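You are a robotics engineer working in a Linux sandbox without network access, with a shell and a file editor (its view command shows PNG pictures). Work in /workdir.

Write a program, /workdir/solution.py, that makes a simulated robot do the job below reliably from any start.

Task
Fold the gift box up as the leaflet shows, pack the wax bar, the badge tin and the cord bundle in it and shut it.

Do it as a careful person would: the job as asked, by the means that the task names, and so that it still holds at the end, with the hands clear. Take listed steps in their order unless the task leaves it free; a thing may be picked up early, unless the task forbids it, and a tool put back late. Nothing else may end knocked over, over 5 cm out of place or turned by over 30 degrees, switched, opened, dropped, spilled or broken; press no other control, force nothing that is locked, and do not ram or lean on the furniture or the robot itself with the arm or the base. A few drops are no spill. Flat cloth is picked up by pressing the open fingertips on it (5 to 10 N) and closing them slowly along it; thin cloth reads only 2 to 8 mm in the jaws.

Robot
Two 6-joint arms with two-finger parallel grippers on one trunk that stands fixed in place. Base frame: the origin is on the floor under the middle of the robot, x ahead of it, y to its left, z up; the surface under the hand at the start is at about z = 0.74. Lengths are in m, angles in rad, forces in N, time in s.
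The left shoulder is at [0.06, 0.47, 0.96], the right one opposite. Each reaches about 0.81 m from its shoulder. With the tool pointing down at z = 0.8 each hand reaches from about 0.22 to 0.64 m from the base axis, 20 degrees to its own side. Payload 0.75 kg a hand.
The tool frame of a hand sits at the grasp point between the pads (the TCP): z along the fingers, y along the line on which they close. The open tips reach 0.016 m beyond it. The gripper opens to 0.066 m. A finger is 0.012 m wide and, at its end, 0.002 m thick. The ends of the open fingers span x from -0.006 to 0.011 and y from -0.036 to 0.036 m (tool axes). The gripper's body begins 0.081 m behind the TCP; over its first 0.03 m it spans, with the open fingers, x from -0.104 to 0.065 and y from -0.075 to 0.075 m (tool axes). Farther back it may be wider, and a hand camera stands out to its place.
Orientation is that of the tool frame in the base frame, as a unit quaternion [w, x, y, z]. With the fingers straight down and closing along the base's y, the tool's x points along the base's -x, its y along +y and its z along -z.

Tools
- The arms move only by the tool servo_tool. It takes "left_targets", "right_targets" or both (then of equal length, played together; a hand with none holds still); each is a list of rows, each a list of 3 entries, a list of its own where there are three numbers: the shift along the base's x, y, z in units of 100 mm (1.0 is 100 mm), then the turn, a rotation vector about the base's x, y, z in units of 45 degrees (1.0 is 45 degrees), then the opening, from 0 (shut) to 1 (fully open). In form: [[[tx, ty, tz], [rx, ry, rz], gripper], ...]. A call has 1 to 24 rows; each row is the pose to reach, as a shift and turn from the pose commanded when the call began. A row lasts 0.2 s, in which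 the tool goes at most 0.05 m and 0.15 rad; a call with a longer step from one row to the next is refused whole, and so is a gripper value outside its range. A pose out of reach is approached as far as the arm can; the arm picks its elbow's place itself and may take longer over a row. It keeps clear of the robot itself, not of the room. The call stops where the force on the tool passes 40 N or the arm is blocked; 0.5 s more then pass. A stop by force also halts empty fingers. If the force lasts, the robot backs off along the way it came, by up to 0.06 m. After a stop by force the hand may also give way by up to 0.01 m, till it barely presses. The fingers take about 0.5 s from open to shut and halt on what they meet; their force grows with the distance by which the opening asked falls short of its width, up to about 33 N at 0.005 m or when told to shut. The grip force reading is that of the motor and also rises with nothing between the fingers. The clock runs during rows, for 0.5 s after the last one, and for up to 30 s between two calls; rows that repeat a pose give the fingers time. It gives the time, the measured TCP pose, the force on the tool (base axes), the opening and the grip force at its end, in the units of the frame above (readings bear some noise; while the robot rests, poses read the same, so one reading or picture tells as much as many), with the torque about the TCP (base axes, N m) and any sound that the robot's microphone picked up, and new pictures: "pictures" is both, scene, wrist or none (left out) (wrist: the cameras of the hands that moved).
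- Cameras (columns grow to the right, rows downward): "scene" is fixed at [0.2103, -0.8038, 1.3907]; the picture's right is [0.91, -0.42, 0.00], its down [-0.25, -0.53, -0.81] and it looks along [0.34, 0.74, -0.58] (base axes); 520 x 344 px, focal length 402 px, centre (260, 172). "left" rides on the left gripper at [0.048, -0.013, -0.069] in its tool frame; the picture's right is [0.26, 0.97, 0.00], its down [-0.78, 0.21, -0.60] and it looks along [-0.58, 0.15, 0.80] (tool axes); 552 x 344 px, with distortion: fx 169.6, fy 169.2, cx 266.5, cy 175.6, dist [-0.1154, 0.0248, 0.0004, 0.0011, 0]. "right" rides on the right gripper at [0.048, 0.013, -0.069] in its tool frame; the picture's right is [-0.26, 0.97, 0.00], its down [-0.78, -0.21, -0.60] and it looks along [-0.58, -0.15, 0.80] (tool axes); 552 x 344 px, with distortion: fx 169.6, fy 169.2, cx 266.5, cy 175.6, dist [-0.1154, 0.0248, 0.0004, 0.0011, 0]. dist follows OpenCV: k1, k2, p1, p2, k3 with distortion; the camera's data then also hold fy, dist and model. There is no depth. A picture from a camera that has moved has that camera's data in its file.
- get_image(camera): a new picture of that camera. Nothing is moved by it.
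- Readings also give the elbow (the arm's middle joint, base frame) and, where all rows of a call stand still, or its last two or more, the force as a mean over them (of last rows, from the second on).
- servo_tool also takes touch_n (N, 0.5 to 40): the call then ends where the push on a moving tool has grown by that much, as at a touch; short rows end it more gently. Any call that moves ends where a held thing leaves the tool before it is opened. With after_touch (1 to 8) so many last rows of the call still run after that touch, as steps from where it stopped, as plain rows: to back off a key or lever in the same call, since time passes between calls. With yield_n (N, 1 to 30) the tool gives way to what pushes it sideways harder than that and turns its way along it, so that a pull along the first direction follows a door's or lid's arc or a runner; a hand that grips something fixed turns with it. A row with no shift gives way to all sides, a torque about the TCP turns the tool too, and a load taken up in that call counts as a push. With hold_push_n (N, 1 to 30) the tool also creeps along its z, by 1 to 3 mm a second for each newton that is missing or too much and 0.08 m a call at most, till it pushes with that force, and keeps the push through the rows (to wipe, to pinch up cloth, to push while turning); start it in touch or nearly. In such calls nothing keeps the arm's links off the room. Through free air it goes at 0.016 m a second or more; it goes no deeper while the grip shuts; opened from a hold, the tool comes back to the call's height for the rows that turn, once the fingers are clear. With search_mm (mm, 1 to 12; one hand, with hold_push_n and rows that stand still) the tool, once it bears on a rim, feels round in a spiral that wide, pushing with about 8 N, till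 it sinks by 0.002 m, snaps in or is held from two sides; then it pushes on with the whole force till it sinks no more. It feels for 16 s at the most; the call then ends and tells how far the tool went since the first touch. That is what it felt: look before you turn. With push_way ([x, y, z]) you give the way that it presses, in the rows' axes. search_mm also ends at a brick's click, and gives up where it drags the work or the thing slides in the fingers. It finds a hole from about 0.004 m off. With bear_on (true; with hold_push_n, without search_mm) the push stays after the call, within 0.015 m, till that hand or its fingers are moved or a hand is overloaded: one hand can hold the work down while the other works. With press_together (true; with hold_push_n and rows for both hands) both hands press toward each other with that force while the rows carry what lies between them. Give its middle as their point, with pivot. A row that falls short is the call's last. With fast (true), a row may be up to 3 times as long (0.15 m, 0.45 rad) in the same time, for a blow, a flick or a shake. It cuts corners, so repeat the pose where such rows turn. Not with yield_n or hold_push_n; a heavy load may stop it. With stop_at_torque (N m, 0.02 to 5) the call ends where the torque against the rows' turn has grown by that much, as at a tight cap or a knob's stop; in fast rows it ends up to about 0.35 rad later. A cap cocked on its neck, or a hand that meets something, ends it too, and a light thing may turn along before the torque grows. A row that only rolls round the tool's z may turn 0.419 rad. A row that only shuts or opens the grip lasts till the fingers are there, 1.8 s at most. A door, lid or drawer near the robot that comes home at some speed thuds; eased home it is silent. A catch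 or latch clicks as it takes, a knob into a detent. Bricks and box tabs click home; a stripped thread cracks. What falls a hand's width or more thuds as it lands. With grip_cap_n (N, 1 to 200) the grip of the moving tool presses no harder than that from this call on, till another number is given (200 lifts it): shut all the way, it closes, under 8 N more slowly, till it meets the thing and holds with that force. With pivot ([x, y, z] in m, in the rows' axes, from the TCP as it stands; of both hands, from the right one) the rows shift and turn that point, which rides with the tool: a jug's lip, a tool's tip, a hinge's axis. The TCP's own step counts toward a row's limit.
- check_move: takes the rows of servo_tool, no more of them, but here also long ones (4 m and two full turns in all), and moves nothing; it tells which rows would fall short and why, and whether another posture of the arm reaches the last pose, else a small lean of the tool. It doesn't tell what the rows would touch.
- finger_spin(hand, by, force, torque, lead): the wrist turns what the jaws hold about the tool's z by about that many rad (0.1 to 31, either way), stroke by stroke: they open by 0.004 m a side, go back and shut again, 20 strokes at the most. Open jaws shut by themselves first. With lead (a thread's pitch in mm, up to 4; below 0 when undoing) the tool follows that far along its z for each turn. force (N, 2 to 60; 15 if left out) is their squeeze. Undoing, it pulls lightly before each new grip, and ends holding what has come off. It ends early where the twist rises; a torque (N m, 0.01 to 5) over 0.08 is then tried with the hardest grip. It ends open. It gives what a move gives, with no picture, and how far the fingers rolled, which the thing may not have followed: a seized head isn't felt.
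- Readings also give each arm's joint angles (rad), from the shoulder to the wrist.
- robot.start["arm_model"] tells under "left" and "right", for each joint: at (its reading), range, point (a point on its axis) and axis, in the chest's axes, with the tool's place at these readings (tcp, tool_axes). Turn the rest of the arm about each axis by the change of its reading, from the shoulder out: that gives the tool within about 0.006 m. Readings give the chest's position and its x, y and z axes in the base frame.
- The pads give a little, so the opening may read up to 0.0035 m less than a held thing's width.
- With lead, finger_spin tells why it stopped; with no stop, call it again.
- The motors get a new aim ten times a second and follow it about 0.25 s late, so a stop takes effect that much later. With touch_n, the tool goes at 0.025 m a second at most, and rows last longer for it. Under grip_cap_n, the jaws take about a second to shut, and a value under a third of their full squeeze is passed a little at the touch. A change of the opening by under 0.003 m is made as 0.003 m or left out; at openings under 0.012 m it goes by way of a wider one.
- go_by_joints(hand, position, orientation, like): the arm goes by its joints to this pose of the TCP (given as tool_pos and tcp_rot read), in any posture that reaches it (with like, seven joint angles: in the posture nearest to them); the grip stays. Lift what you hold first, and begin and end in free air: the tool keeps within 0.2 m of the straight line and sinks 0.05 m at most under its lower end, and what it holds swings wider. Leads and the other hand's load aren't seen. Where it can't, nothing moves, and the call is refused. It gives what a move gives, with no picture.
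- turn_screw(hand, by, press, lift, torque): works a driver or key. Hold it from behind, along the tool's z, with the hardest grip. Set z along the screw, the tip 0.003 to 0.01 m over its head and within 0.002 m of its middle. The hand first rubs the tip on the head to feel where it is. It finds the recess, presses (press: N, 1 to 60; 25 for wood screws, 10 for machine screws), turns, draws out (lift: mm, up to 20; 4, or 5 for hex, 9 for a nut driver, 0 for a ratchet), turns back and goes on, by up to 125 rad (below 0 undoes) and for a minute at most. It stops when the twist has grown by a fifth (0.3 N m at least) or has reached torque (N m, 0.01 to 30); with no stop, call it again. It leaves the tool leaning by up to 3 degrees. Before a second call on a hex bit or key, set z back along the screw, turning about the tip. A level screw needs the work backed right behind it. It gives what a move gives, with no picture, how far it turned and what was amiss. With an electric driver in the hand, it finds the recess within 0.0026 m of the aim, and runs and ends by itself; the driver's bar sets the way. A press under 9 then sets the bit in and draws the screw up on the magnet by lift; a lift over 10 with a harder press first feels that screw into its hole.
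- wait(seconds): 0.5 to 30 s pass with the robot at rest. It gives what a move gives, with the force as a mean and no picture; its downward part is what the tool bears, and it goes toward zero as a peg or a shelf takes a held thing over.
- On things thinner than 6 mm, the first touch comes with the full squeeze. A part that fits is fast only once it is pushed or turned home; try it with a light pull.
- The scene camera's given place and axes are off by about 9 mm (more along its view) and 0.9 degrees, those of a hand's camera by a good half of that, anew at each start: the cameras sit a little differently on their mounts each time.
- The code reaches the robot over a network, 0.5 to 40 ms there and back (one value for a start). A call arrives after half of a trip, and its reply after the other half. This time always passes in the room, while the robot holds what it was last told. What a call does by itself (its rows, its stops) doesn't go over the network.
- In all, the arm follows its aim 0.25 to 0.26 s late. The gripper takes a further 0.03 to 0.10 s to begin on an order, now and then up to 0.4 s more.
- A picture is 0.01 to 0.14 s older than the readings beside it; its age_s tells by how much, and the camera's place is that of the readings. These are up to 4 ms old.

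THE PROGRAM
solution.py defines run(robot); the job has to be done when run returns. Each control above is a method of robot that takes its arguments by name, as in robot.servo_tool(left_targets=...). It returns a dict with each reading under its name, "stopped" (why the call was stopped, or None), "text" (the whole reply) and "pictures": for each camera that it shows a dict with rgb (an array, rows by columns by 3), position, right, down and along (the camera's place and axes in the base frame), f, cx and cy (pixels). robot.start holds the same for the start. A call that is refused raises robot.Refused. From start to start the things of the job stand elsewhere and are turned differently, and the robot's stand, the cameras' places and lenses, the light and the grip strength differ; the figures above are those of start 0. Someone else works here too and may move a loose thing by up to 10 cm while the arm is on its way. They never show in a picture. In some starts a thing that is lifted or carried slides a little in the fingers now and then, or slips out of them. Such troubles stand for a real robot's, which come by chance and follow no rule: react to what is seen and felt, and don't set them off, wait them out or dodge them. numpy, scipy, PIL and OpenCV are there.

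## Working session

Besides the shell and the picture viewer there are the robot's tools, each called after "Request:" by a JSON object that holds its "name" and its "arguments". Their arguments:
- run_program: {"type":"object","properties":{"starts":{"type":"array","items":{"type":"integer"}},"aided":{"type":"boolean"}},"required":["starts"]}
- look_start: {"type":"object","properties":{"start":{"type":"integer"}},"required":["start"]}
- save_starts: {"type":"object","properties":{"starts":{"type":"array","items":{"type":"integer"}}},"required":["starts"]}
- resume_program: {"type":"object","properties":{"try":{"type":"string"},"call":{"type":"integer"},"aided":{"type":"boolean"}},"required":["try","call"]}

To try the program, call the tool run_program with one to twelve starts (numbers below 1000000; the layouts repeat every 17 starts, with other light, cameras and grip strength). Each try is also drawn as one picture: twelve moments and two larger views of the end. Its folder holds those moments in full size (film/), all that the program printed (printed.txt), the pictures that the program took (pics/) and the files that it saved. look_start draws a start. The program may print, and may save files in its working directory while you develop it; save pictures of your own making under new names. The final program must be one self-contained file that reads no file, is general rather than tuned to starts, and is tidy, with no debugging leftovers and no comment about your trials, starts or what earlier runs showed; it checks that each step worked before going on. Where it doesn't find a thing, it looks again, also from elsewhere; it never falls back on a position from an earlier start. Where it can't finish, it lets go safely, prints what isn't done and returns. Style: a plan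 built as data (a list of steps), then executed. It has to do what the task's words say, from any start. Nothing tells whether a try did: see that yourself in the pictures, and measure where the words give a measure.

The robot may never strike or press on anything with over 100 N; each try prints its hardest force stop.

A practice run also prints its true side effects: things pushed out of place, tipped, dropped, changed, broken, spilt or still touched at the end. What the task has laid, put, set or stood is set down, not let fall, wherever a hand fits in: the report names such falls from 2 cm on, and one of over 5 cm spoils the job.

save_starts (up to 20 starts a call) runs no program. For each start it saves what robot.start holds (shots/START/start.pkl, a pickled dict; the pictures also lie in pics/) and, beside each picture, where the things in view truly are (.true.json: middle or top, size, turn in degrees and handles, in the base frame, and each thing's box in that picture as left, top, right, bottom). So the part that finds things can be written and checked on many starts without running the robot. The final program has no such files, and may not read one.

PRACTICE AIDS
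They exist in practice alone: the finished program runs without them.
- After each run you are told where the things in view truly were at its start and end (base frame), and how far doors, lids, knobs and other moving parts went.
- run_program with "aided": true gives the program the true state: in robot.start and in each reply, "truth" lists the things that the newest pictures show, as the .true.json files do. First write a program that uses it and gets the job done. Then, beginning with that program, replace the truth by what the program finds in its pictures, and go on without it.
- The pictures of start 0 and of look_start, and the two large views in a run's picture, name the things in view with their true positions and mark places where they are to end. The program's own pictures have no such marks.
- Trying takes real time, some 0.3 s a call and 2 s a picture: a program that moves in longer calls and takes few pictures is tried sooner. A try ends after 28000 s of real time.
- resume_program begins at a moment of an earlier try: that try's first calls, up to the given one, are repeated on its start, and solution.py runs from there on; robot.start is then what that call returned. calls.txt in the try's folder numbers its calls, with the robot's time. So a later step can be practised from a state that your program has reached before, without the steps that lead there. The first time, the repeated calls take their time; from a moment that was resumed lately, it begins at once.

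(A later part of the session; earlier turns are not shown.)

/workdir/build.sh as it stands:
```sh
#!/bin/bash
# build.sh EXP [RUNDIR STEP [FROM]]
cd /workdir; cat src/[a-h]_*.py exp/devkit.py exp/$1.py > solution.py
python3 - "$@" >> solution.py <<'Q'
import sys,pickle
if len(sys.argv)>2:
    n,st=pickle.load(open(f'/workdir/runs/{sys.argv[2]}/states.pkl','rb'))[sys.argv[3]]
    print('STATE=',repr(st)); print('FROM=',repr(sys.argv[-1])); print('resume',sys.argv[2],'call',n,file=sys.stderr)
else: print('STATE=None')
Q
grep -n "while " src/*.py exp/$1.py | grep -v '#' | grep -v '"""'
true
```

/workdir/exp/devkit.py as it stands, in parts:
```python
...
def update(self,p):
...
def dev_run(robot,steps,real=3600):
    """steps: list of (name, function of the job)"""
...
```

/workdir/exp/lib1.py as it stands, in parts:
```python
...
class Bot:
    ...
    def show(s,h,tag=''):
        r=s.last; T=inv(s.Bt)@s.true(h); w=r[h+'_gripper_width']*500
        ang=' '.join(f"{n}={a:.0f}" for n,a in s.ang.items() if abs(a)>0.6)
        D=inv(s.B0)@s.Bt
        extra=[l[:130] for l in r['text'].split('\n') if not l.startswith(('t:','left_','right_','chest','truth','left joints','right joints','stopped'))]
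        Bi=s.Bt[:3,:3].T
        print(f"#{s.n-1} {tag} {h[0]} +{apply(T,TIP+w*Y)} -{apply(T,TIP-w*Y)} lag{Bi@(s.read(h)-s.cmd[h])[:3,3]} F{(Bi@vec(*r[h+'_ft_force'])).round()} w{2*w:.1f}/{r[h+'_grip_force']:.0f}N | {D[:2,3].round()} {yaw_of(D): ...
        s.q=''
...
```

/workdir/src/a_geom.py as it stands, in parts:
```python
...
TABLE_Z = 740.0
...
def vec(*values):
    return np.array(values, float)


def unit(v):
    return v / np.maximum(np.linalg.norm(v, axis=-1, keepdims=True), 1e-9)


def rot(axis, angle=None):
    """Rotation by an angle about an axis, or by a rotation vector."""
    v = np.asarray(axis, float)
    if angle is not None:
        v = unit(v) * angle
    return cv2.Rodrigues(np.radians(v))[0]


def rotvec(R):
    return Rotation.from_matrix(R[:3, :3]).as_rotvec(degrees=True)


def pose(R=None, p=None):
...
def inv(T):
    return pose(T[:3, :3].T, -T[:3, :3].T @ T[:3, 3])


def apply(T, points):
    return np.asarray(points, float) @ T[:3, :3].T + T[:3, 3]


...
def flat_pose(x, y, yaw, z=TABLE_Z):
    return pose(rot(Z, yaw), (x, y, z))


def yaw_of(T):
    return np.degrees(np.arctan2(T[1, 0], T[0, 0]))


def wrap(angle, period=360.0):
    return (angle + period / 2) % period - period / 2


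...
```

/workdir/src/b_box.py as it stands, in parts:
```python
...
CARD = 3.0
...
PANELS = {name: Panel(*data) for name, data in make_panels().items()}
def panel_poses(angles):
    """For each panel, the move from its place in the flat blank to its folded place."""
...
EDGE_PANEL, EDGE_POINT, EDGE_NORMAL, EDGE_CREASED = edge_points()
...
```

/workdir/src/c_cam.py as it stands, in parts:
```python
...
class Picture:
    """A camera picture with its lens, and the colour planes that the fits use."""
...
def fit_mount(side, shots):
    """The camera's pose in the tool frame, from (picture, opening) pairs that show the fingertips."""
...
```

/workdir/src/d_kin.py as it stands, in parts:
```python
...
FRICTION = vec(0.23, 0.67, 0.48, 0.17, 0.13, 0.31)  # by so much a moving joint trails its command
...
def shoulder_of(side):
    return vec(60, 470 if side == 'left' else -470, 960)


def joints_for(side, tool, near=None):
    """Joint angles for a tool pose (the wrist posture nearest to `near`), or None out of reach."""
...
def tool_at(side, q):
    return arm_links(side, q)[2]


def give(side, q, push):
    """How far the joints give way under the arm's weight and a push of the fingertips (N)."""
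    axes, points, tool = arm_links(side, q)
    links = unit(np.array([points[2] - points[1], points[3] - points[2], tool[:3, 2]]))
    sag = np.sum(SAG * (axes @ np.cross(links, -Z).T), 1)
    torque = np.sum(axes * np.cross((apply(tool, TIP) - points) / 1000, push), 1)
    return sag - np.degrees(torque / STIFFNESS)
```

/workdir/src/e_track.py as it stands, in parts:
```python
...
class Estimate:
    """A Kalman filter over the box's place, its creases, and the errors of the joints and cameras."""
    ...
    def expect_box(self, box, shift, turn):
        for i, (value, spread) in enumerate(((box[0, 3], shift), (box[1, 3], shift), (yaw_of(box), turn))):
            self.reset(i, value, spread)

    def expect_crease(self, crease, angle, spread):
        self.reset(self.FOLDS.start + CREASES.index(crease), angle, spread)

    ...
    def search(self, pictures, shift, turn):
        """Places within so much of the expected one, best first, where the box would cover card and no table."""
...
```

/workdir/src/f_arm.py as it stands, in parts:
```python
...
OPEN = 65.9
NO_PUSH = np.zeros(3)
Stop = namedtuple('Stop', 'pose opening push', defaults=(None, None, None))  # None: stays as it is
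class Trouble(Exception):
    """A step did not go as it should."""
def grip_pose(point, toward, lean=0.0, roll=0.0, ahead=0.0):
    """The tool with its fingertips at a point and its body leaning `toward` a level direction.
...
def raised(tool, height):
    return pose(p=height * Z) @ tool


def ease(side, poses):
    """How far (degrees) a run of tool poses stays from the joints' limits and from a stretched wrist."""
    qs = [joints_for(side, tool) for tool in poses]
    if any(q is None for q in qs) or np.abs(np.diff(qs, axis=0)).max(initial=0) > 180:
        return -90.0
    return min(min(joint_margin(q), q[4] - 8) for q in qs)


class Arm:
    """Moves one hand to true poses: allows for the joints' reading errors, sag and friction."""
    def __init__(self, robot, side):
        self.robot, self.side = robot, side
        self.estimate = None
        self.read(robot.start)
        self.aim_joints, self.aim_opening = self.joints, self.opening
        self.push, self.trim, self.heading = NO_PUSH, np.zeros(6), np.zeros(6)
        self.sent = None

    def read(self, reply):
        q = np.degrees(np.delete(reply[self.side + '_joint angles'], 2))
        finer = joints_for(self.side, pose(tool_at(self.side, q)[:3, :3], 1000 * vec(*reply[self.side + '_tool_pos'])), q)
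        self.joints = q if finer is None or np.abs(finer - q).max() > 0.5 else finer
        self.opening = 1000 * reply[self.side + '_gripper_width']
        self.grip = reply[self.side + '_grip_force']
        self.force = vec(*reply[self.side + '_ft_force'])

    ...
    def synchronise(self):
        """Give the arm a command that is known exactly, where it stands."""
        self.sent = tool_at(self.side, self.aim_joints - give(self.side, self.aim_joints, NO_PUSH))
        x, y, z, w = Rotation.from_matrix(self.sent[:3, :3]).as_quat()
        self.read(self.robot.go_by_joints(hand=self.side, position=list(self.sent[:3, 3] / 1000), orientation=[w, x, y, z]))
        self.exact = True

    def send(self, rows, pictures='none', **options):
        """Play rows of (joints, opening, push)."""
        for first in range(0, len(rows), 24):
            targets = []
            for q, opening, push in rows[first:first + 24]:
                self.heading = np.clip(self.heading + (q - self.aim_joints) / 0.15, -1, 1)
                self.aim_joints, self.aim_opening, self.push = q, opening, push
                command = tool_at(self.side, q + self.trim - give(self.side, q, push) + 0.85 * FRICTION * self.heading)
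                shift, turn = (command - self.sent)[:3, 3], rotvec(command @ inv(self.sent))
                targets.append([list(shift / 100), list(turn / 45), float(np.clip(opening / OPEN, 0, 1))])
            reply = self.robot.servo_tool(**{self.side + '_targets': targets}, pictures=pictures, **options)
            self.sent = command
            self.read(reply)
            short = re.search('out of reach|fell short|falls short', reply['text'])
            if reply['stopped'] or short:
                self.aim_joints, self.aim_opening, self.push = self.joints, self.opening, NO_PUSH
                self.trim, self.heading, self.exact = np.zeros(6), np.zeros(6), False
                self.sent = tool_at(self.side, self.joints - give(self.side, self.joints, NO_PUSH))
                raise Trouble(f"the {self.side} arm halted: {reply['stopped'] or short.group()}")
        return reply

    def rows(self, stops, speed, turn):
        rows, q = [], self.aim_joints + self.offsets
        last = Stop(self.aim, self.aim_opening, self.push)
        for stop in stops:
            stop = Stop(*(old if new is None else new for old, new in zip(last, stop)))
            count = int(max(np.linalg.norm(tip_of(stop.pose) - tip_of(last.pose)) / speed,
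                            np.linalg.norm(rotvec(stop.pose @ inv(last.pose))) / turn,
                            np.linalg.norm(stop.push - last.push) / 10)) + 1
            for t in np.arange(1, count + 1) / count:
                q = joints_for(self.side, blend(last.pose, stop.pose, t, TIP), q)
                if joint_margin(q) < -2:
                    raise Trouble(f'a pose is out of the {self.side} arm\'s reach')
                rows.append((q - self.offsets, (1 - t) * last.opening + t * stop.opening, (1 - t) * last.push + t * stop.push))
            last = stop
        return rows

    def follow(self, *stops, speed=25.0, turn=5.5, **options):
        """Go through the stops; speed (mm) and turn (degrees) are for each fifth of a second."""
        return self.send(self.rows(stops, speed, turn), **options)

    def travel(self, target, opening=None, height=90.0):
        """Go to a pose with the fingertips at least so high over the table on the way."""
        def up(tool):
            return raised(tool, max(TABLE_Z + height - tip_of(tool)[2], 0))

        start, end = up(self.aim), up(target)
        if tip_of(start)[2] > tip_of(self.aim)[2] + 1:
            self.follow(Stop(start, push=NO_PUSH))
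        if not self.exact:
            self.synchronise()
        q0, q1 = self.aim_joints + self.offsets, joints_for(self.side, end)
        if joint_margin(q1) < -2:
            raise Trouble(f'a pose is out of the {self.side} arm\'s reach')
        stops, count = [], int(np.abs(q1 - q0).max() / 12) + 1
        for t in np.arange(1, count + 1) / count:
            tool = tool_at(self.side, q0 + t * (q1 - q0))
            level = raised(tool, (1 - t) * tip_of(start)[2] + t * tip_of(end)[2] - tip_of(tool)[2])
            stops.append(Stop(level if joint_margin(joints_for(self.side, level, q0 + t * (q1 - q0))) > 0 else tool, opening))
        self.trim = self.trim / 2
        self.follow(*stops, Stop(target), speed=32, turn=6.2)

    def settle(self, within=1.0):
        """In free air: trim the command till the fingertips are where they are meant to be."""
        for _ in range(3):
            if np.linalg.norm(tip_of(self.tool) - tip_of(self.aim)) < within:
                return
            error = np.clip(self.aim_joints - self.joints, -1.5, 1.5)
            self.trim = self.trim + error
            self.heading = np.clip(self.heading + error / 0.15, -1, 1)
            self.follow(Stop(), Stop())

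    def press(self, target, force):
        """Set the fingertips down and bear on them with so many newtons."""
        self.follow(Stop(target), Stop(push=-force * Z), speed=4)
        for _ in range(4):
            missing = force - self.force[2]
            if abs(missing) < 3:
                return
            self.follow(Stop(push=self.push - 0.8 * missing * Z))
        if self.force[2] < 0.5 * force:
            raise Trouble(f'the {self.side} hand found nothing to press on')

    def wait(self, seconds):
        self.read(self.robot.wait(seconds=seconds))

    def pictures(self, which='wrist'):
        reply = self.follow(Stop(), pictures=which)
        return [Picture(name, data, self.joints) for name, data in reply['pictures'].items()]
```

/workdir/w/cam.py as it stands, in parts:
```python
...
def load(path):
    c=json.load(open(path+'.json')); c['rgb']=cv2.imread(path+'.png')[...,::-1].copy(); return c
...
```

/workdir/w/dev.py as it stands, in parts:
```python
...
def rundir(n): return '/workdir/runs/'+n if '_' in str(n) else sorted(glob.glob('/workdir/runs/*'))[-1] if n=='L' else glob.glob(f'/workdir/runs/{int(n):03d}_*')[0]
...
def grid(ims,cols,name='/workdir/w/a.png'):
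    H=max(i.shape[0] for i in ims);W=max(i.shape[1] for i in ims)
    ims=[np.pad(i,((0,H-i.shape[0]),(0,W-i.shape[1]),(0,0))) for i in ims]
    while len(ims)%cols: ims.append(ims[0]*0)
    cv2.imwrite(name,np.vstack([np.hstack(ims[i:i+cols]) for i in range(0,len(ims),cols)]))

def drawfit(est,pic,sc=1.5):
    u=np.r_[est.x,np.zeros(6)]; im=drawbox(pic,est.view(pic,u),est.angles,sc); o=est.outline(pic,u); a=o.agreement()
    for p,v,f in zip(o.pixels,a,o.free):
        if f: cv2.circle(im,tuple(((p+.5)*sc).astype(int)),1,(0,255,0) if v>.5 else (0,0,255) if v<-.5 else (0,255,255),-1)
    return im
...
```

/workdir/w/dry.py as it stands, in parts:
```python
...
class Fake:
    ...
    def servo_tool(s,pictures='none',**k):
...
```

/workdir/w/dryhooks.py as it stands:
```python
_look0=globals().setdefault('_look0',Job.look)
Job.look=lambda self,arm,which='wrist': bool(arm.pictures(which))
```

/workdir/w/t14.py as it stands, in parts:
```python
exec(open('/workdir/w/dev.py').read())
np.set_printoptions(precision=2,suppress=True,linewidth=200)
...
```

```bash
cd /workdir && sed 's/ *right joints allow.*\]//' runs/020_start7/printed.txt | sed -n 25,27p; cat w/mont.py; ls runs/020_start0 runs/020_start0/film; cat w/dev.py
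```

```text
#19 33s fold.follow r [90 2 22] L44 e[4.4 2.4 0.8] F[9 10 29] w54.0/8 | 387,-210,165 s+=54
#20 41s wait r [89 1 22] L44 e[3.8 1.5 0.9] F[6 7 27] w54.0/6 | 388,-210,165 
#21 42s fold.follow r [92 1 25] L43 e[1.3 0.8 -0.9] F[-0 -0 17] w63.6/0 | 390,-209,165 s+=28
import sys,cv2,numpy as np,glob
# usage: mont.py run cols scale names...
run=sys.argv[1]; d=sorted(glob.glob('/workdir/runs/*'))[-1] if run=='L' else glob.glob(f'/workdir/runs/{int(run):03d}_*')[0]
cols=int(sys.argv[2]); sc=float(sys.argv[3]); ims=[]
names=sys.argv[4:]
fs=[]
for n in names:
    if n in('r','l','s','w'): fs+=sorted(f for f in glob.glob(d+'/my_*.png') if f.split('_')[-1][0] in (n if n!='w' else 'rl'))
    elif n[0]=='f': fs+=glob.glob(d+f'/film/{int(n[1:]):02d}_*.png')
    else: fs+=glob.glob(d+f'/my_{int(n[:-1]):03d}_{n[-1]}*.png')
for f in fs:
    im=cv2.imread(f)
    if im.shape[0]!=344: im=cv2.resize(im,(int(im.shape[1]*344/im.shape[0]),344),interpolation=cv2.INTER_AREA)
    o=np.zeros((344,552,3),np.uint8); o[:,:im.shape[1]]=im[:,:552]
    o=cv2.resize(o,None,fx=sc,fy=sc,interpolation=cv2.INTER_CUBIC if sc>1 else cv2.INTER_AREA)
    cv2.putText(o,f.split('/')[-1][:-4].replace('my_',''),(4,14),0,.5,(0,255,255),1); ims.append(o)
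while len(ims)%cols: ims.append(ims[0]*0)
cv2.imwrite('/workdir/w/a.png',np.vstack([np.hstack(ims[i:i+cols]) for i in range(0,len(ims),cols)]))
runs/020_start0:
calls.txt
film
film.png
log.pkl
my_002_left.png
my_002_right.png
my_002_scene.png
my_005_right.png
my_011_right.png
my_011_scene.png
my_013_right.png
my_015_right.png
my_027_right.png
my_029_right.png
my_042_right.png
my_044_right.png
pics
printed.txt
solution.py
states.pkl

runs/020_start0/film:
00_0s.png
01_7s.png
02_17s.png
03_23s.png
04_30s.png
05_43s.png
06_48s.png
07_61s.png
08_69s.png
09_74s.png
10_86s.png
11_90s.png
import glob,pickle,sys,os
for f in sorted(glob.glob('/workdir/src/[a-e]_*.py')): exec(open(f).read())
np.set_printoptions(precision=1,suppress=True,linewidth=200)
SH={'back wall':'back','right back ear':'back ear+','left back ear':'back ear-','lid':'lid','right side':'side+','left side':'side-','right lid wing':'wing+','left lid wing':'wing-','front wall':'front','right front ear':'front ear+','left front ear':'front ear-','wall top':'rim','inner wall':'inner','lid flap':'flap'}
def rundir(n): return '/workdir/runs/'+n if '_' in str(n) else sorted(glob.glob('/workdir/runs/*'))[-1] if n=='L' else glob.glob(f'/workdir/runs/{int(n):03d}_*')[0]
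def loadlog(n):
    d=rundir(n); log=pickle.load(open(d+'/log.pkl','rb'))
    for e in log:
        for c,p in e['pictures'].items(): p['rgb']=cv2.imread(d+'/'+p['file'])[...,::-1].copy()
    return log
def toolpose(e,h):
    q=e[h+'_tcp_rot']; return pose(Rotation.from_quat([*q[1:],q[0]]).as_matrix(),1000*np.array(e[h+'_tool_pos']))
def truebox(e):
    T={t['name']:t for t in e['truth']}; b=T['gift box']; yaw=b['yaw']
    a=T.get('gift box inner wall'); c=T.get('gift box lid') or T.get('gift box back wall')
    if a and c:
        d=np.array(c['pivot'])-a['pivot']; y2=np.degrees(np.arctan2(d[1],d[0]))-90
        if abs(wrap(y2-yaw))<.8 and np.linalg.norm(d[:2])>.15: yaw=y2
    return flat_pose(b['centre'][0]*1e3,b['centre'][1]*1e3,yaw),{SH[n[9:]]:t['now'] for n,t in T.items() if n[9:] in SH}
def drawbox(pic,cam,angles,sc=1.5,f=None):
    im=cv2.resize(pic.rgb[...,::-1],None,fx=sc,fy=sc,interpolation=cv2.INTER_CUBIC); P=panel_poses(angles)
    for n,p in PANELS.items():
        pts=np.vstack([c+np.outer(np.linspace(0,1,30),e) for c,e in zip(p.corners,p.edges)]); pts=apply(P[n],np.c_[pts,np.full(len(pts),CARD/2)])
        vis=first_hit(P,cam[:3,3],pts)>.97; q=apply(inv(cam),pts); uv=pic.project(q)
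        for u in uv[vis&(q[:,2]>10)&pic.shows(q,0)]: im[int((u[1]+.5)*sc),int((u[0]+.5)*sc)]=(255,255,0)
    if f:
        for u,r in zip(f['target'],f['r']): cv2.circle(im,tuple(((u+.5)*sc).astype(int)),1,(0,255,0) if abs(r)<1 else (0,0,255),-1)
    return im
def grid(ims,cols,name='/workdir/w/a.png'):
    H=max(i.shape[0] for i in ims);W=max(i.shape[1] for i in ims)
    ims=[np.pad(i,((0,H-i.shape[0]),(0,W-i.shape[1]),(0,0))) for i in ims]
    while len(ims)%cols: ims.append(ims[0]*0)
    cv2.imwrite(name,np.vstack([np.hstack(ims[i:i+cols]) for i in range(0,len(ims),cols)]))

def drawfit(est,pic,sc=1.5):
    u=np.r_[est.x,np.zeros(6)]; im=drawbox(pic,est.view(pic,u),est.angles,sc); o=est.outline(pic,u); a=o.agreement()
    for p,v,f in zip(o.pixels,a,o.free):
        if f: cv2.circle(im,tuple(((p+.5)*sc).astype(int)),1,(0,255,0) if v>.5 else (0,0,255) if v<-.5 else (0,255,255),-1)
    return im
def readq(r,h):
    q=np.degrees(np.delete(r[h+'_joint angles'],2)); T=tool_at(h,q); T[:3,3]=1e3*vec(*r[h+'_tool_pos']); return joints_for(h,T,q)
```

View /workdir/runs/020_start0/film.png

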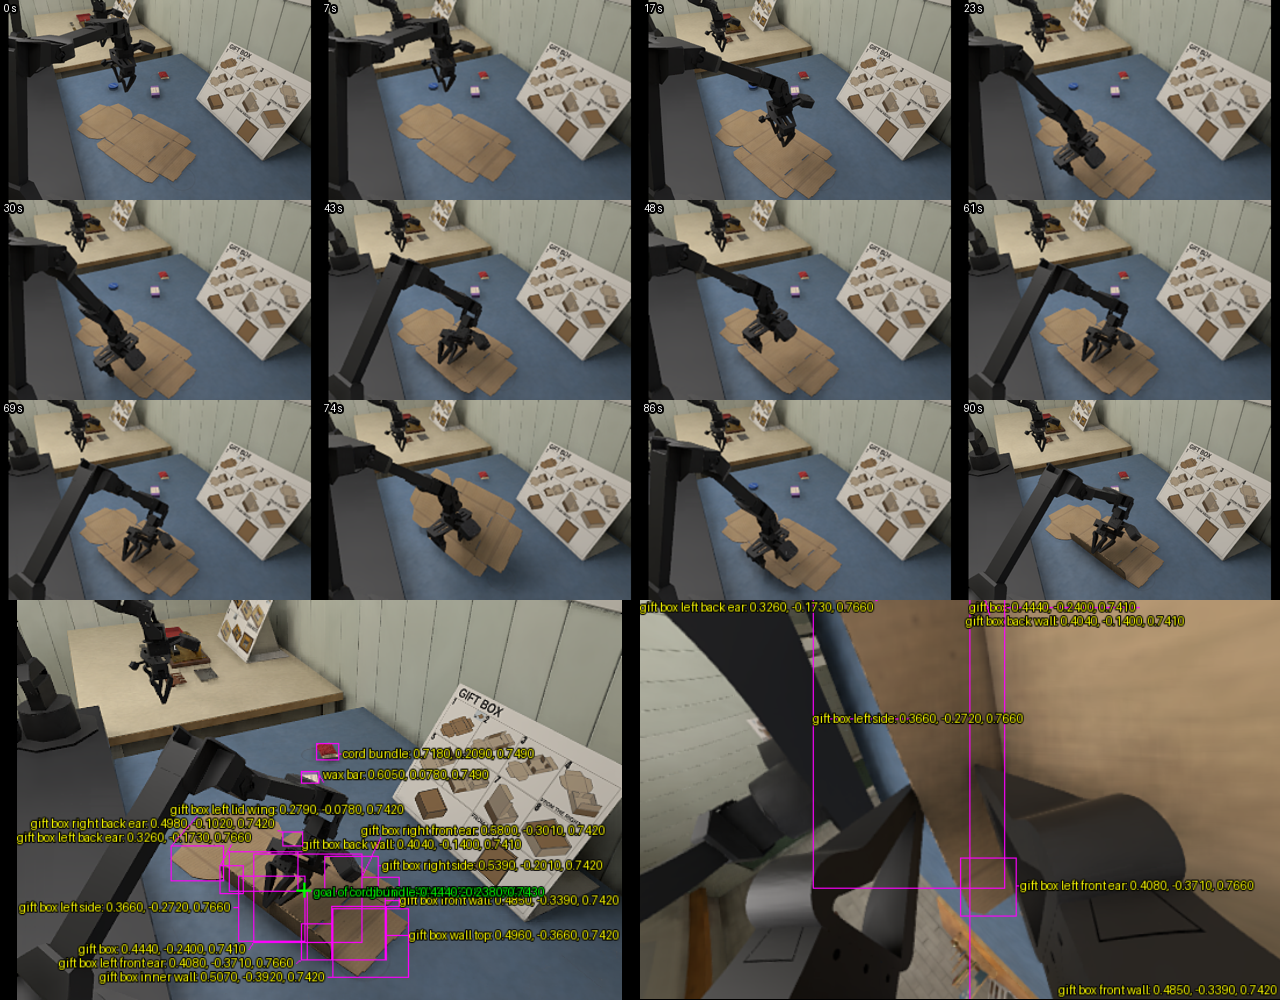

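```bash
cd /workdir && cat >> w/dev.py <<'Q'

def loadlog(n):
    d=rundir(n); log=pickle.load(open(d+'/log.pkl','rb'))
    for e in log:
        e['pic']=Picture(e['name'],dict(e['data'],rgb=cv2.imread(d+'/'+e['file'])[...,::-1].copy()),e['joints'])
    return log
def estimate_of(e,before=False):
    est=Estimate(e['mounts']); est.x,est.P=(e['x0'].copy(),e['P0'].copy()) if before else (e['x'].copy(),e['P'].copy()); return est
Q
cat > w/show.py <<'Q'
# show.py RUN cols scale 12r 13s ...   pictures with the fitted model
exec(open('/workdir/w/dev.py').read())
log=loadlog(sys.argv[1]); ims=[]
for a in sys.argv[4:]:
    for e in log:
        if e['n']==int(a[:-1]) and e['name'][0]==a[-1]:
            im=drawfit(estimate_of(e),e['pic'],float(sys.argv[3])); cv2.putText(im,a,(4,14),0,.5,(0,255,255),1); ims.append(im); break
grid(ims,int(sys.argv[2]))
Q
python3 w/show.py 020_start0 2 1.3 15r 29r 42r 44r
```

```text
(no output)
```

View /workdir/w/a.png

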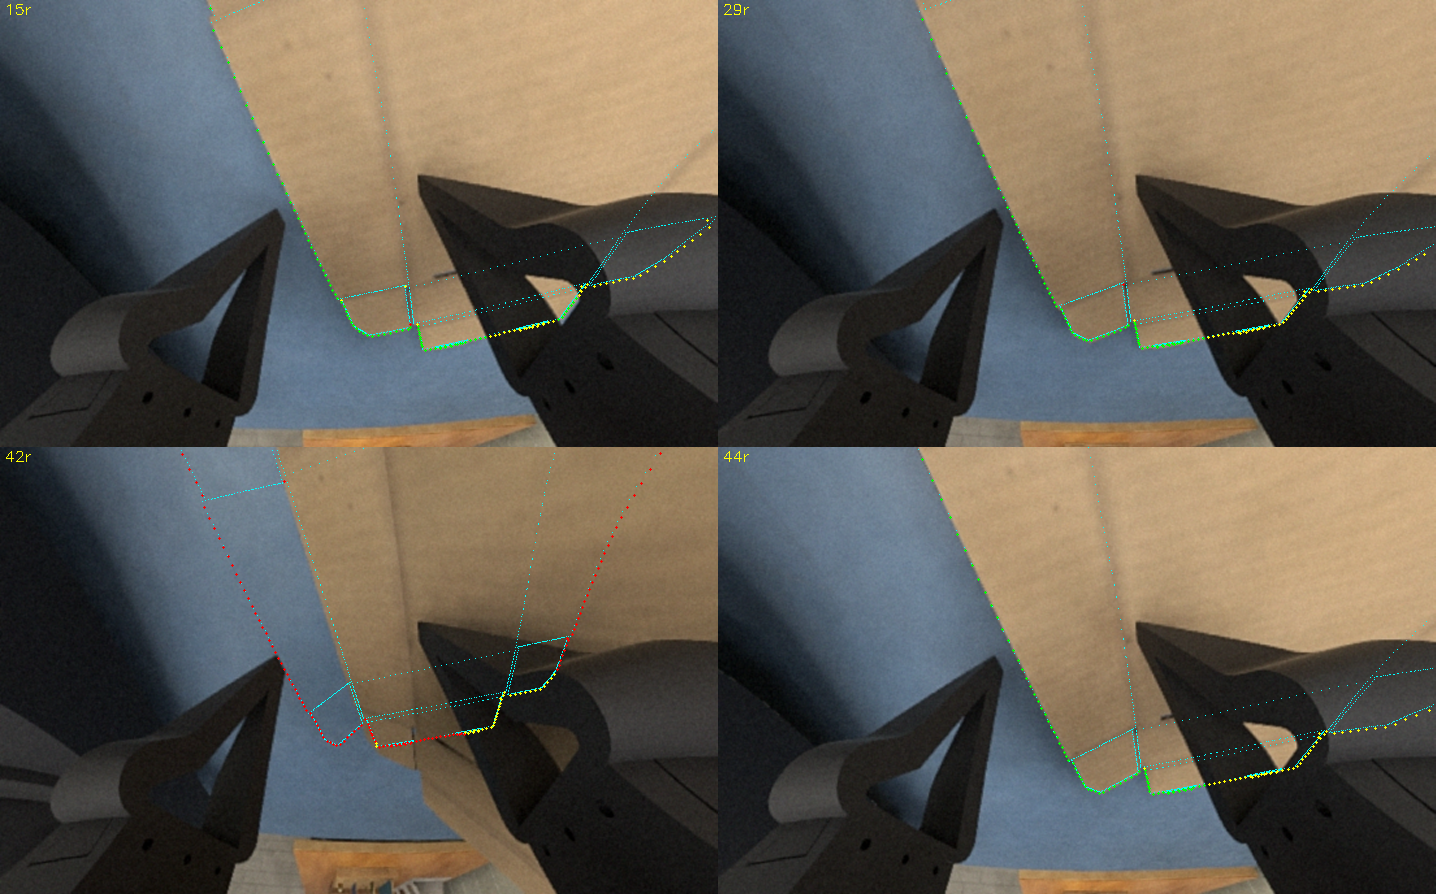

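```bash
cd /workdir && cat > w/t20.py <<'Q'
import glob
for f in sorted(glob.glob('/workdir/src/[a-f]_*.py')): exec(open(f).read())
def boxpts(x,y,z): return [(a,b,c) for a in np.linspace(*x,3) for b in np.linspace(*y,3) for c in z]
BODY=np.array(boxpts((-28,28),(-75,75),(-72,-95))+boxpts((35,65),(-30,30),(-60,-88))+boxpts((-104,-35),(-28,28),(-80,-130))+boxpts((-35,35),(-35,35),(-130,-160,-200,-230)))
def poses(c,way,roll):
    c=vec(*c,741.5); ax=np.cross(way,Z); out=[]
    for l in (-7,10,25,40): out.append(grip_pose(c-15*way,-way,l,roll,33))
    for th in range(45,140,15): out.append(grip_pose(c+24*(way*np.cos(np.radians(th))+Z*np.sin(np.radians(th))),-way,th-90,roll))
    return out
for psi in (180,140,220,0,-40,40,-90):
    way=rot(Z,psi)@X; print('psi',psi,' x=',list(range(280,561,40)))
    for y in range(-100,-601,-70):
        row=[]
        for x in range(280,561,40):
            best=[]
            for roll in (0,180):
                P=poses((x,y),way,roll); e=min(ease('right',P[:4]),ease('right',P[4:]))
                pts=np.vstack([apply(T,BODY) for T in P]); slab=np.maximum(pts[:,0]-185,pts[:,2]-835).min(); lf=680-pts[:,0].max()
                best.append(min(e,slab/2,lf/2))
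            row.append('%3d/%3d'%tuple(np.clip(best,-9,99)))
        print('%5d'%y,' '.join(row))
Q
python3 w/t20.py
```

```text
psi 180  x= [280, 320, 360, 400, 440, 480, 520, 560]
 -100  -9/ -9  -9/ -6  -9/ -6  -9/ -9  -9/ -9  -9/ -9  -9/ -9  -9/ -9
 -170  -9/ -9  -9/ -6  -9/  8  -9/ -2  -9/ -9  -9/ -9  -9/ -9  -9/ -9
 -240  -9/ -9  -9/ -6  -9/ 11  -9/  7  -9/ -4  -9/ -9  -9/ -9  -9/ -9
 -310  -9/ -9  -9/ -6  -9/ 11  -9/  9  -9/  4  -9/ -9  -9/ -9  -9/ -9
 -380  -9/ -9  -9/ -6  -9/  5  -9/  6  -9/  2  -9/ -7  -9/ -9  -9/ -9
 -450  -9/ -9  -9/ -6  -9/  2  -9/  2  -9/  0  -9/ -7  -9/ -9  -9/ -9
 -520  -9/ -9  -6/ -9   3/ -9   5/ -9   0/ -9  -7/ -9  -9/ -9  -9/ -9
 -590  -9/ -9  -6/ -9   8/ -9   7/ -9   4/ -9  -9/ -9  -9/ -9  -9/ -9
psi 140  x= [280, 320, 360, 400, 440, 480, 520, 560]
 -100  -9/ -9  -9/  1  -9/ 13  -9/ 12  -9/  3  -9/ -9  -9/ -9  -9/ -9
 -170  -9/ -9  -9/  1  -9/ 13  -9/ 17  -9/ 10  -9/  0  -9/ -9  -9/ -9
 -240  -9/ -9  -9/  1  -9/ 13  -9/ 21  -9/ 14  -9/  5  -9/ -9  -9/ -9
 -310  -9/ -9  -9/  1  -9/ 13  -9/ 22  -9/ 16  -9/  5  -9/ -9  -9/ -9
 -380  -9/ -9  -9/  1  -9/ 13  -9/ 20  -9/ 17  -9/  5  -9/ -9  -9/ -9
 -450  -9/ -9  -9/  1  -9/ 12  -9/ 16  -9/ 16  -9/  5  -9/ -9  -9/ -9
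 -520  -9/ -9  -9/  1  -9/  9  -9/ 12  -9/ 13  -9/  4  -9/ -9  -9/ -9
 -590  -9/ -9  -9/  1  -9/  7  -9/  7  -9/  7  -9/ -4  -9/ -9  -9/ -9
psi 220  x= [280, 320, 360, 400, 440, 480, 520, 560]
 -100  -9/ -9  -9/ -9  -9/ -9  -9/ -9  -9/ -9  -9/ -9  -9/ -9  -9/ -9
 -170  -9/ -9  -9/ -6  -9/ -3  -9/ -9  -9/ -9  -9/ -9  -9/ -9  -9/ -9
 -240  -9/ -9  -9/ -6   0/ -9  -2/ -9  -9/ -9  -9/ -9  -9/ -9  -9/ -9
 -310  -9/ -9   1/ -9   6/ -9   4/ -9   3/ -9  -9/ -9  -9/ -9  -9/ -9
 -380  -9/ -9   1/ -9   7/ -9  10/ -9   9/ -9   0/ -9  -9/ -9  -9/ -9
 -450  -9/ -9   1/ -9  10/ -9  14/ -9  14/ -9   5/ -9  -9/ -9  -9/ -9
 -520  -9/ -9   1/ -9  13/ -9  17/ -9  16/ -9   5/ -9  -9/ -9  -9/ -9
 -590  -9/ -9   1/ -9  13/ -9  22/ -9  17/ -9   5/ -9  -9/ -9  -9/ -9
psi 0  x= [280, 320, 360, 400, 440, 480, 520, 560]
 -100  -9/ -9  -6/ -9  -6/ -9  -9/ -9  -9/ -9  -9/ -9  -9/ -9  -9/ -9
 -170  -9/ -9  -6/ -9   8/ -9  -2/ -9  -9/ -9  -9/ -9  -9/ -9  -9/ -9
 -240  -9/ -9  -6/ -9  11/ -9   7/ -9  -4/ -9  -9/ -9  -9/ -9  -9/ -9
 -310  -9/ -9  -6/ -9   6/ -9   6/ -9   4/ -9  -9/ -9  -9/ -9  -9/ -9
 -380  -9/ -9  -6/ -9   1/ -9   0/ -9   0/ -9  -7/ -9  -9/ -9  -9/ -9
 -450  -9/ -9  -6/ -9   0/ -9  -5/ -9  -4/ -9  -7/ -9  -9/ -9  -9/ -9
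 -520  -9/ -9  -9/ -6  -9/  0  -9/ -3  -9/ -2  -9/ -7  -9/ -9  -9/ -9
 -590  -9/ -9  -9/ -6  -9/  3  -9/  2  -9/  3  -9/ -9  -9/ -9  -9/ -9
psi -40  x= [280, 320, 360, 400, 440, 480, 520, 560]
 -100  -9/ -9   1/ -9  13/ -9  12/ -9   3/ -9  -9/ -9  -9/ -9  -9/ -9
 -170  -9/ -9   1/ -9  13/ -9  17/ -9  10/ -9   0/ -9  -9/ -9  -9/ -9
 -240  -9/ -9   1/ -9  13/ -9  21/ -9  14/ -9   5/ -9  -9/ -9  -9/ -9
 -310  -9/ -9   1/ -9  13/ -9  22/ -9  16/ -9   5/ -9  -9/ -9  -9/ -9
 -380  -9/ -9   1/ -9  13/ -9  20/ -9  17/ -9   5/ -9  -9/ -9  -9/ -9
 -450  -9/ -9   1/ -9  13/ -9  14/ -9  16/ -9   5/ -9  -9/ -9  -9/ -9
 -520  -9/ -9   1/ -9   7/ -9   8/ -9  10/ -9   4/ -9  -9/ -9  -9/ -9
 -590  -9/ -9   1/ -9   2/ -9   3/ -9   6/ -9  -4/ -9  -9/ -9  -9/ -9
psi 40  x= [280, 320, 360, 400, 440, 480, 520, 560]
 -100  -9/ -9  -9/ -9  -9/ -9  -9/ -9  -9/ -9  -9/ -9  -9/ -9  -9/ -9
 -170  -9/ -9  -6/ -9  -3/ -9  -9/ -9  -9/ -9  -9/ -9  -9/ -9  -9/ -9
 -240  -9/ -9  -6/ -9  -9/ -5  -9/ -2  -9/ -9  -9/ -9  -9/ -9  -9/ -9
 -310  -9/ -9  -9/  0  -9/ -1  -9/  0  -9/  3  -9/ -9  -9/ -9  -9/ -9
 -380  -9/ -9  -9/  1  -9/  4  -9/  5  -9/  7  -9/  0  -9/ -9  -9/ -9
 -450  -9/ -9  -9/  1  -9/ 10  -9/ 11  -9/ 13  -9/  5  -9/ -9  -9/ -9
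 -520  -9/ -9  -9/  1  -9/ 13  -9/ 17  -9/ 16  -9/  5  -9/ -9  -9/ -9
 -590  -9/ -9  -9/  1  -9/ 13  -9/ 23  -9/ 17  -9/  5  -9/ -9  -9/ -9
psi -90  x= [280, 320, 360, 400, 440, 480, 520, 560]
 -100   1/ -9  -7/ -9  -9/ -9  -9/ -9  -9/ -9  -9/ -9  -9/ -9  -9/ -9
 -170  15/ -9  12/ -9   8/ -9   1/ -9  -9/ -9  -9/ -9  -9/ -9  -9/ -9
 -240  14/ -9  18/ -9  19/ -9  14/ -9   9/ -9   1/ -9  -9/ -9  -9/ -9
 -310  11/ -9  15/ -9  20/ -9  22/ -9  18/ -9  13/ -9   5/ -9  -7/ -9
 -380  10/ -9  14/ -9  19/ -9  24/ -9  24/ -9  19/ -9  14/ -9   6/ -9
 -450  12/ -9  16/ -9  20/ -9  25/ -9  28/ -9  24/ -9  19/ -9   6/ -9
 -520  13/ -9  17/ -9  21/ -9  26/ -9  27/ -9  22/ -9  17/ -9   6/ -9
 -590  12/ -9  16/ -9  21/ -9  25/ -9  22/ -9  17/ -9  11/ -9   2/ -9
```

```bash
cd /workdir && grep -rn "commanded pose is now" runs/*/printed.txt | cut -c1-260 | head -8; cp src/g_job.py old/g_job_fork.py; python3 - <<'Q'
import re
s=open('/workdir/src/f_arm.py').read()
a=s.index("    def send(self"); b=s.index("    def rows(self")
s=s[:a]+'''    def play(self, rows, pictures, options):
        """One call with rows of (joints, opening, push); gives the reply and how many rows were played."""
        targets = []
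        for q, opening, push in rows:
            self.heading = np.clip(self.heading + (q - self.aim_joints) / 0.15, -1, 1)
            self.aim_joints, self.aim_opening, self.push = q, opening, push
            command = tool_at(self.side, q + self.trim - give(self.side, q, push) + self.friction * self.heading)
            shift, turn = (command - self.sent)[:3, 3], rotvec(command @ inv(self.sent))
            targets.append([list(shift / 100), list(turn / 45), float(np.clip(opening / OPEN, 0, 1))])
        reply = self.robot.servo_tool(**{self.side + '_targets': targets}, pictures=pictures, **options)
        self.sent = command
        self.read(reply)
        if not reply['stopped'] and not re.search('out of reach|fell short|falls short', reply['text']):
            return reply, len(rows)
        self.aim_joints, self.aim_opening, self.push = self.joints, self.opening, NO_PUSH
        self.heading, self.exact = np.zeros(6), False
        self.sent = tool_at(self.side, self.joints)
        row = re.search(r'stopped in row (\\d+)', reply['text'])
        if row and 'held thing left' in reply['text'] and not self.laden:
            return reply, int(row.group(1))
        raise Trouble(f"the {self.side} arm halted: {reply['stopped'] or 'out of reach'}")

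    def send(self, rows, pictures='none', **options):
        reply, done = self.play(rows[:24], pictures, options)
        if done == len(rows):
            return reply
        if done < min(len(rows), 24):
            q, opening, push = rows[done]
            rows = self.rows([Stop(tool_at(self.side, q + self.offsets), opening, push)], 10, 3) + rows[done + 1:]
            done = 0
        return self.send(rows[done:], pictures, **options)

'''+s[b:]
s=s.replace("        self.sent = None\n","        self.friction = 0.75 * FRICTION\n        self.sent, self.laden = None, False\n")
s=s.replace("        self.trim = self.trim / 2\n        self.follow(*stops, Stop(target), speed=32, turn=6.2)\n","        self.follow(*stops, Stop(target), speed=32, turn=6.2)\n        self.learn()\n")
a=s.index("    def settle(self"); b=s.index("    def press(self")
s=s[:a]+'''    def learn(self):
        """In free air: put what the joints lag behind down to friction and to sag."""
        lag = np.clip(self.aim_joints - self.joints, -0.6, 0.6)
        self.friction = np.clip(self.friction + 0.3 * lag * self.heading, 0.2 * FRICTION, 1.5 * FRICTION)
        self.trim = self.trim + 0.3 * lag

'''+s[b:]
open('/workdir/src/f_arm.py','w').write(s)
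Q
cat > src/g_job.py <<'Q'


# ---------------------------------------------------------------- the job

SET = 0.58  # share of a held bend that a crease keeps
REACH = {'side': 51.0, 'inner': 55.0, 'flap': 43.0, 'wing': 43.0}  # from a flap's crease to its free edge
STAND_X, LEAFLET_X, STAND_TOP = 185.0, 680.0, 835.0  # the free table lies between the robot's stand and the leaflet


def cosd(angle):
    return np.cos(np.radians(angle))


def sind(angle):
    return np.sin(np.radians(angle))


def corners(xs, ys, zs):
    return [(x, y, z) for x in xs for y in ys for z in zs]


HAND_BODY = np.array(corners((-28, 28), (-75, 0, 75), (-72, -95)) + corners((65,), (-30, 30), (-60, -88))
                     + corners((-104,), (-28, 28), (-80, -130)) + corners((-35, 35), (-35, 35), (-130, -180, -230)))


def room(side, poses):
    """How freely (about degrees) a hand takes these poses, for its joints, the stand and the leaflet."""
    body = np.vstack([apply(tool, HAND_BODY) for tool in poses])
    stand = np.maximum(body[:, 0] - STAND_X, body[:, 2] - STAND_TOP).min()
    return min(ease(side, poses), stand / 2, (LEAFLET_X - body[:, 0].max()) / 2)


class Flap:
    """Tool poses, in the box frame, for raising a flap that lies on the table."""

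    def __init__(self, crease, roll):
        panel = PANELS['rim' if crease == 'inner' else crease]
        self.point, self.way, self.roll = panel.point, panel.way, roll
        self.length = REACH[crease.rstrip('+-')]

    def at(self, out, height):
        return self.point + out * self.way + (height - CARD / 2) * Z

    def by_outer_tip(self, out, height, lean, opening):
        return grip_pose(self.at(out, height), -self.way, lean, self.roll, -opening / 2)

    def by_inner_tip(self, inset, height, lean, opening):
        return grip_pose(self.at(-inset, CARD + height), -self.way, lean, self.roll, opening / 2)

    def pinch(self, radius, angle):
        return grip_pose(self.at(radius * cosd(angle), CARD / 2 + radius * sind(angle)), -self.way, angle - 90, self.roll)

    def sweep(self):
        return [self.by_inner_tip(15, 0, 40, OPEN)] + [self.pinch(24, angle) for angle in range(135, 44, -15)]

    def levering(self, angle):
        """(lean, opening) stops that lever the flap to this angle while the inner tip holds the blank down."""
        inset, stops = OPEN - self.length, []
        for lean in (-2, -1, 0, 1, 2, *range(4, 45, 4)):
            lead = np.degrees(np.arcsin((CARD / 2 + inset * sind(lean)) / self.length))
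            stops.append((lean, inset * cosd(lean) + self.length * cosd(lead) - 7 + 0.04 * lean))
            if lean + lead >= angle:
                break
        return stops


class Job:
    def __init__(self, robot):
        self.robot = robot
        self.arms = {side: Arm(robot, side) for side in ('right', 'left')}
        self.first = [Picture(name, robot.start['pictures'][name], self.arms[name].joints if name in self.arms else None)
                      for name in ('scene', 'right', 'left')]
        self.estimate = Estimate({p.name: fit_mount(p.name, [(p, self.arms[p.name].opening)])[0] for p in self.first[1:]})
        for arm in self.arms.values():
            arm.estimate = self.estimate
            arm.synchronise()

    @property
    def box(self):
        return self.estimate.box

    @property
    def angles(self):
        return self.estimate.angles

    @property
    def right(self):
        return self.arms['right']

    @property
    def left(self):
        return self.arms['left']

    # ------------------------------------------------------------ looking

    def refind(self, pictures, shift, turn):
        estimate = self.estimate
        for place in estimate.search(pictures, shift, turn):
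            before = estimate.x.copy(), estimate.P.copy()
            estimate.expect_box(place, 15, 5)
            if any([estimate.update(picture) for picture in pictures]):
                return True
            estimate.x, estimate.P = before
        return False

    def look(self, arm, which='wrist'):
        return any([self.estimate.update(picture) for picture in arm.pictures(which)])

    def find_box(self):
        self.estimate.expect_box(flat_pose(450, -150, 0), 15, 5)
        if not self.refind(self.first, 220, 180):
            raise Trouble('the box is not to be seen')
        self.near, self.far = '+-' if self.box[0, 0] < 0 else '-+'

    def park(self, arm):
        out = 1 if arm.side == 'left' else -1
        arm.travel(grip_pose((330, 380 * out, TABLE_Z + 170), Y), OPEN, 150)

    def easiest(self, arm, options, poses):
        """The option whose poses suit the arm best."""
        def merit(option):
            run = poses(option)
            q = joints_for(arm.side, run[0])
            return min(room(arm.side, run), 15) - (9 if q is None else np.abs(q - arm.aim_joints).max() / 60)
        return max(options, key=merit)

    # ------------------------------------------------------------ moving the box

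    def place_for(self, crease, yaws):
        """A place for the box at which the right hand can work this crease freely."""
        poses = np.array(list(panel_poses(self.angles).values()))[EDGE_PANEL[::4]]
        card = np.einsum('nij,nj->ni', poses[:, :3, :3], EDGE_POINT[::4]) + poses[:, :3, 3]
        sweeps = [Flap(crease, roll).sweep() for roll in (0, 180)]

        def merit(box):
            spread = apply(box, card)
            border = min(spread[:, 0].min() - STAND_X, LEAFLET_X - spread[:, 0].max(), spread[:, 1].min() + 830) / 2 + 10
            free = max(room('right', [box @ tool for tool in sweep]) for sweep in sweeps)
            way = np.linalg.norm((box - self.box)[:2, 3]) + 3 * abs(wrap(yaw_of(box) - yaw_of(self.box)))
            return min(free, border, 16) - way / 100 - max(spread[:, 1].max() + 80, 0) / 10
        hinge = inv(pose(p=PANELS[crease].point * (1, 1, 0)))
        places = [flat_pose(x, y, yaw) @ hinge for x in (365, 385, 405) for y in range(-560, -230, 45) for yaw in yaws]
        return max(places, key=merit)

    def drag_box(self, arm, target):
        """Slide the flat blank with the fingertips pressed on it."""
        spot = min(((0, -40), (0, 40), (0, 175), (0, 245)),
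                   key=lambda xy: abs(np.linalg.norm(apply(self.box, (*xy, 0)) - shoulder_of(arm.side)) - 450))

        def on_card(box, height):
            return box @ grip_pose((*spot, CARD + height), X, 0, roll)
        for _ in range(3):
            if np.linalg.norm(apply(target, (0, 0, 0))[:2] - self.box[:2, 3]) < 12:
                return
            goal = flat_pose(*target[:2, 3], yaw_of(self.box))
            roll = 0 if self.box[1, 1] < 0 else 180
            arm.travel(on_card(self.box, 60), OPEN, 60)
            self.look(arm)
            arm.follow(Stop(on_card(self.box, 6)))
            arm.press(on_card(self.box, 0), 12)
            shift = (goal - self.box)[:3, 3] * (1, 1, 0)
            arm.follow(Stop(pose(p=shift + 7 * unit(shift)) @ arm.aim), speed=16)
            self.estimate.expect_box(goal, 10, 4)
            arm.follow(Stop(arm.tool, push=NO_PUSH), Stop(raised(arm.tool, 80)))
            self.look(arm, 'both')

    def carry_box(self, arm, wall, *places):
        """Slide the box through some places by a standing wall."""
        def on_wall(box, roll, height=0):
            return raised(box @ Flap(wall, roll).pinch(24, 90), height)
        roll = self.easiest(arm, (0, 180), lambda r: [on_wall(box, r, 30) for box in (self.box, *places)])
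        arm.travel(on_wall(self.box, roll, 55), 50, 75)
        self.look(arm)
        arm.follow(Stop(on_wall(self.box, roll)))
        arm.follow(Stop(opening=0))
        arm.follow(*(Stop(on_wall(box, roll)) for box in places), speed=16, turn=3)
        arm.follow(Stop(opening=50), Stop(), Stop(raised(arm.aim, 55)))
        self.estimate.expect_box(places[-1], 6, 3)
        self.look(arm, 'both')

    # ------------------------------------------------------------ folding

    def look_at_flap(self, arm, flap):
        arm.travel(self.box @ flap.by_outer_tip(flap.length - 10, 80, 0, OPEN), OPEN, 70)
        self.look(arm)

    def pry(self, arm, flap):
        """Lift a flat flap: one fingertip holds the blank down while the other finger levers the edge up."""
        def toe(gap, height):
            return self.box @ flap.by_outer_tip(flap.length + gap, height, -7, OPEN)

        def fork(lean, opening):
            return self.box @ flap.by_inner_tip(OPEN - flap.length, 0, lean, opening)
        arm.follow(Stop(toe(6, 40)), Stop(toe(6, 8)))
        self.look(arm)
        arm.follow(Stop(toe(6, 0)), Stop(push=-5 * Z), Stop(toe(-6, 0)), speed=3)
        self.estimate.expect_box(self.box, 3, 1.5)
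        self.look(arm)
        arm.press(fork(-2, OPEN), 22)
        stops = flap.levering(52)
        arm.follow(Stop(fork(*stops[0]), stops[0][1]), Stop(), Stop())
        arm.follow(*(Stop(fork(lean, opening), opening) for lean, opening in stops[1:]), turn=2.1)
        arm.wait(8)
        arm.follow(Stop(fork(stops[-1][0] - 10, OPEN), OPEN), Stop(push=NO_PUSH), speed=5)
        arm.follow(Stop(raised(arm.aim, 60)))

    def bend(self, arm, flap, rest, angle=135):
        """Pinch a flap that stands off the table and bend it over, long enough for the crease to set."""
        out, height = flap.length * cosd(rest), flap.length * sind(rest)
        if rest < 55:
            first, depth = 45, min((height - 4) / sind(50), flap.length - 20)
            tip = (out - depth * cosd(50), height - depth * sind(50))
            entry = [self.box @ flap.by_outer_tip(*place, -45, 44) for place in ((out + 12, 50), (out + 8, tip[1]), tip)]
        else:
            first, depth = max(rest, 70), flap.length - 22
            entry = [self.box @ flap.pinch(radius, first) for radius in (flap.length + 15, flap.length - depth)]
        radius = flap.length - depth
        arm.follow(Stop(entry[0], 44))
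        arm.follow(*map(Stop, entry[1:]), speed=8)
        arm.follow(Stop(self.box @ flap.pinch(radius, first), 14), Stop(opening=0), Stop(), Stop(), speed=4)
        if not 0.5 < arm.opening < 9:
            print('pinch?', arm.opening)
        arc = [Stop(self.box @ flap.pinch(radius, a), push=-5 * Z) for a in np.linspace(first, angle, 7)[1:]]
        arm.follow(*arc, turn=2.2)
        arm.wait(10)
        arm.follow(Stop(self.box @ flap.pinch(radius, 108), push=NO_PUSH), Stop(self.box @ flap.pinch(radius, 85)))
        arm.follow(Stop(opening=40), Stop(), Stop(raised(arm.aim, 50)))

    def fold(self, crease, wanted):
        """Stand up a flap that lies on the table."""
        arm = self.right
        flap = self.easiest(arm, [Flap(crease, roll) for roll in (0, 180)], lambda f: [self.box @ t for t in f.sweep()])
        for _ in range(4):
            self.look_at_flap(arm, flap)
            rest = self.angles[crease]
            if rest >= wanted:
                return
            if rest < 19:
                self.pry(arm, flap)
            else:
                self.bend(arm, flap, rest)
            self.estimate.expect_box(self.box, 6, 2)
            self.estimate.expect_crease(crease, SET * (50 if rest < 19 else 132), 12)
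        raise Trouble(f'the {crease} does not stay up')
Q
cat > exp/f2.py <<'Q'
def go1(j): j.drag_box(j.right,j.place_for('side'+j.near,[yaw_of(j.box)]))
def go2(j):
    p=j.place_for('side'+j.far,[150,165]); print('place',p[:2,3],yaw_of(p))
    j.carry_box(j.right,'side'+j.near,*([flat_pose(510,-450,90)] if j.near=='-' else []),p)
STEPS=[('find',lambda j:j.find_box()),('park',lambda j:j.park(j.left)),
 ('drag',go1),
 ('side1',lambda j:j.fold('side'+j.near,70)),
 ('align',go2),
 ('side2',lambda j:j.fold('side'+j.far,70))]
def run(robot): dev_run(robot,STEPS,1500)
Q
./build.sh f2; timeout 280 python3 w/dry.py 7 0 3 | grep -v '^#'
```

```text
runs/020_start0/printed.txt:59:#53 90s fold.follow HALT r [-65 2 32] L47 e[0.0 0.0 0.0] F[3 1 -1] w29.2/5 | 444,-240,22 s-=73 right joints allow a turn about the tool's z of: [1.222, -4.712] stops so far: 1, the hardest at 40 N stopped in row 18 (right hand): 
runs/020_start0/printed.txt:65:<run_path>.Trouble: the right arm halted: stopped in row 18 (right hand): the force on the tool passed its limit at 40 N (the readings are from after the stop); the commanded pose is now the measured one
runs/020_start7/printed.txt:39:#33 60s fold.follow HALT r [78 2 20] L48 e[0.0 0.0 0.0] F[-1 1 4] w44.4/0 | 388,-209,165 s+=90 right joints allow a turn about the tool's z of: [4.014, -2.094] stopped in row 16 (right hand): the held thing left the tool; the com
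runs/020_start7/printed.txt:45:<run_path>.Trouble: the right arm halted: stopped in row 16 (right hand): the held thing left the tool; the commanded pose is now the measured one
== find at call 2
== park at call 2
== drag at call 3
== side1 at call 10
== align at call 34
place [ 331.1 -315.2] 165.0
== side2 at call 41
END call 65 real 5s 
close: {}
== find at call 2
== park at call 2
== drag at call 3
== side1 at call 10
== align at call 35
place [ 471.3 -418.2] 150.0
== side2 at call 43
END call 67 real 5s 
close: {}
== find at call 2
== park at call 2
== drag at call 3
== side1 at call 11
== align at call 35
place [ 331.1 -315.2] 165.0
== side2 at call 42
END call 66 real 6s 
close: {('slab', 26): 3, ('slab', 27): 5}
```

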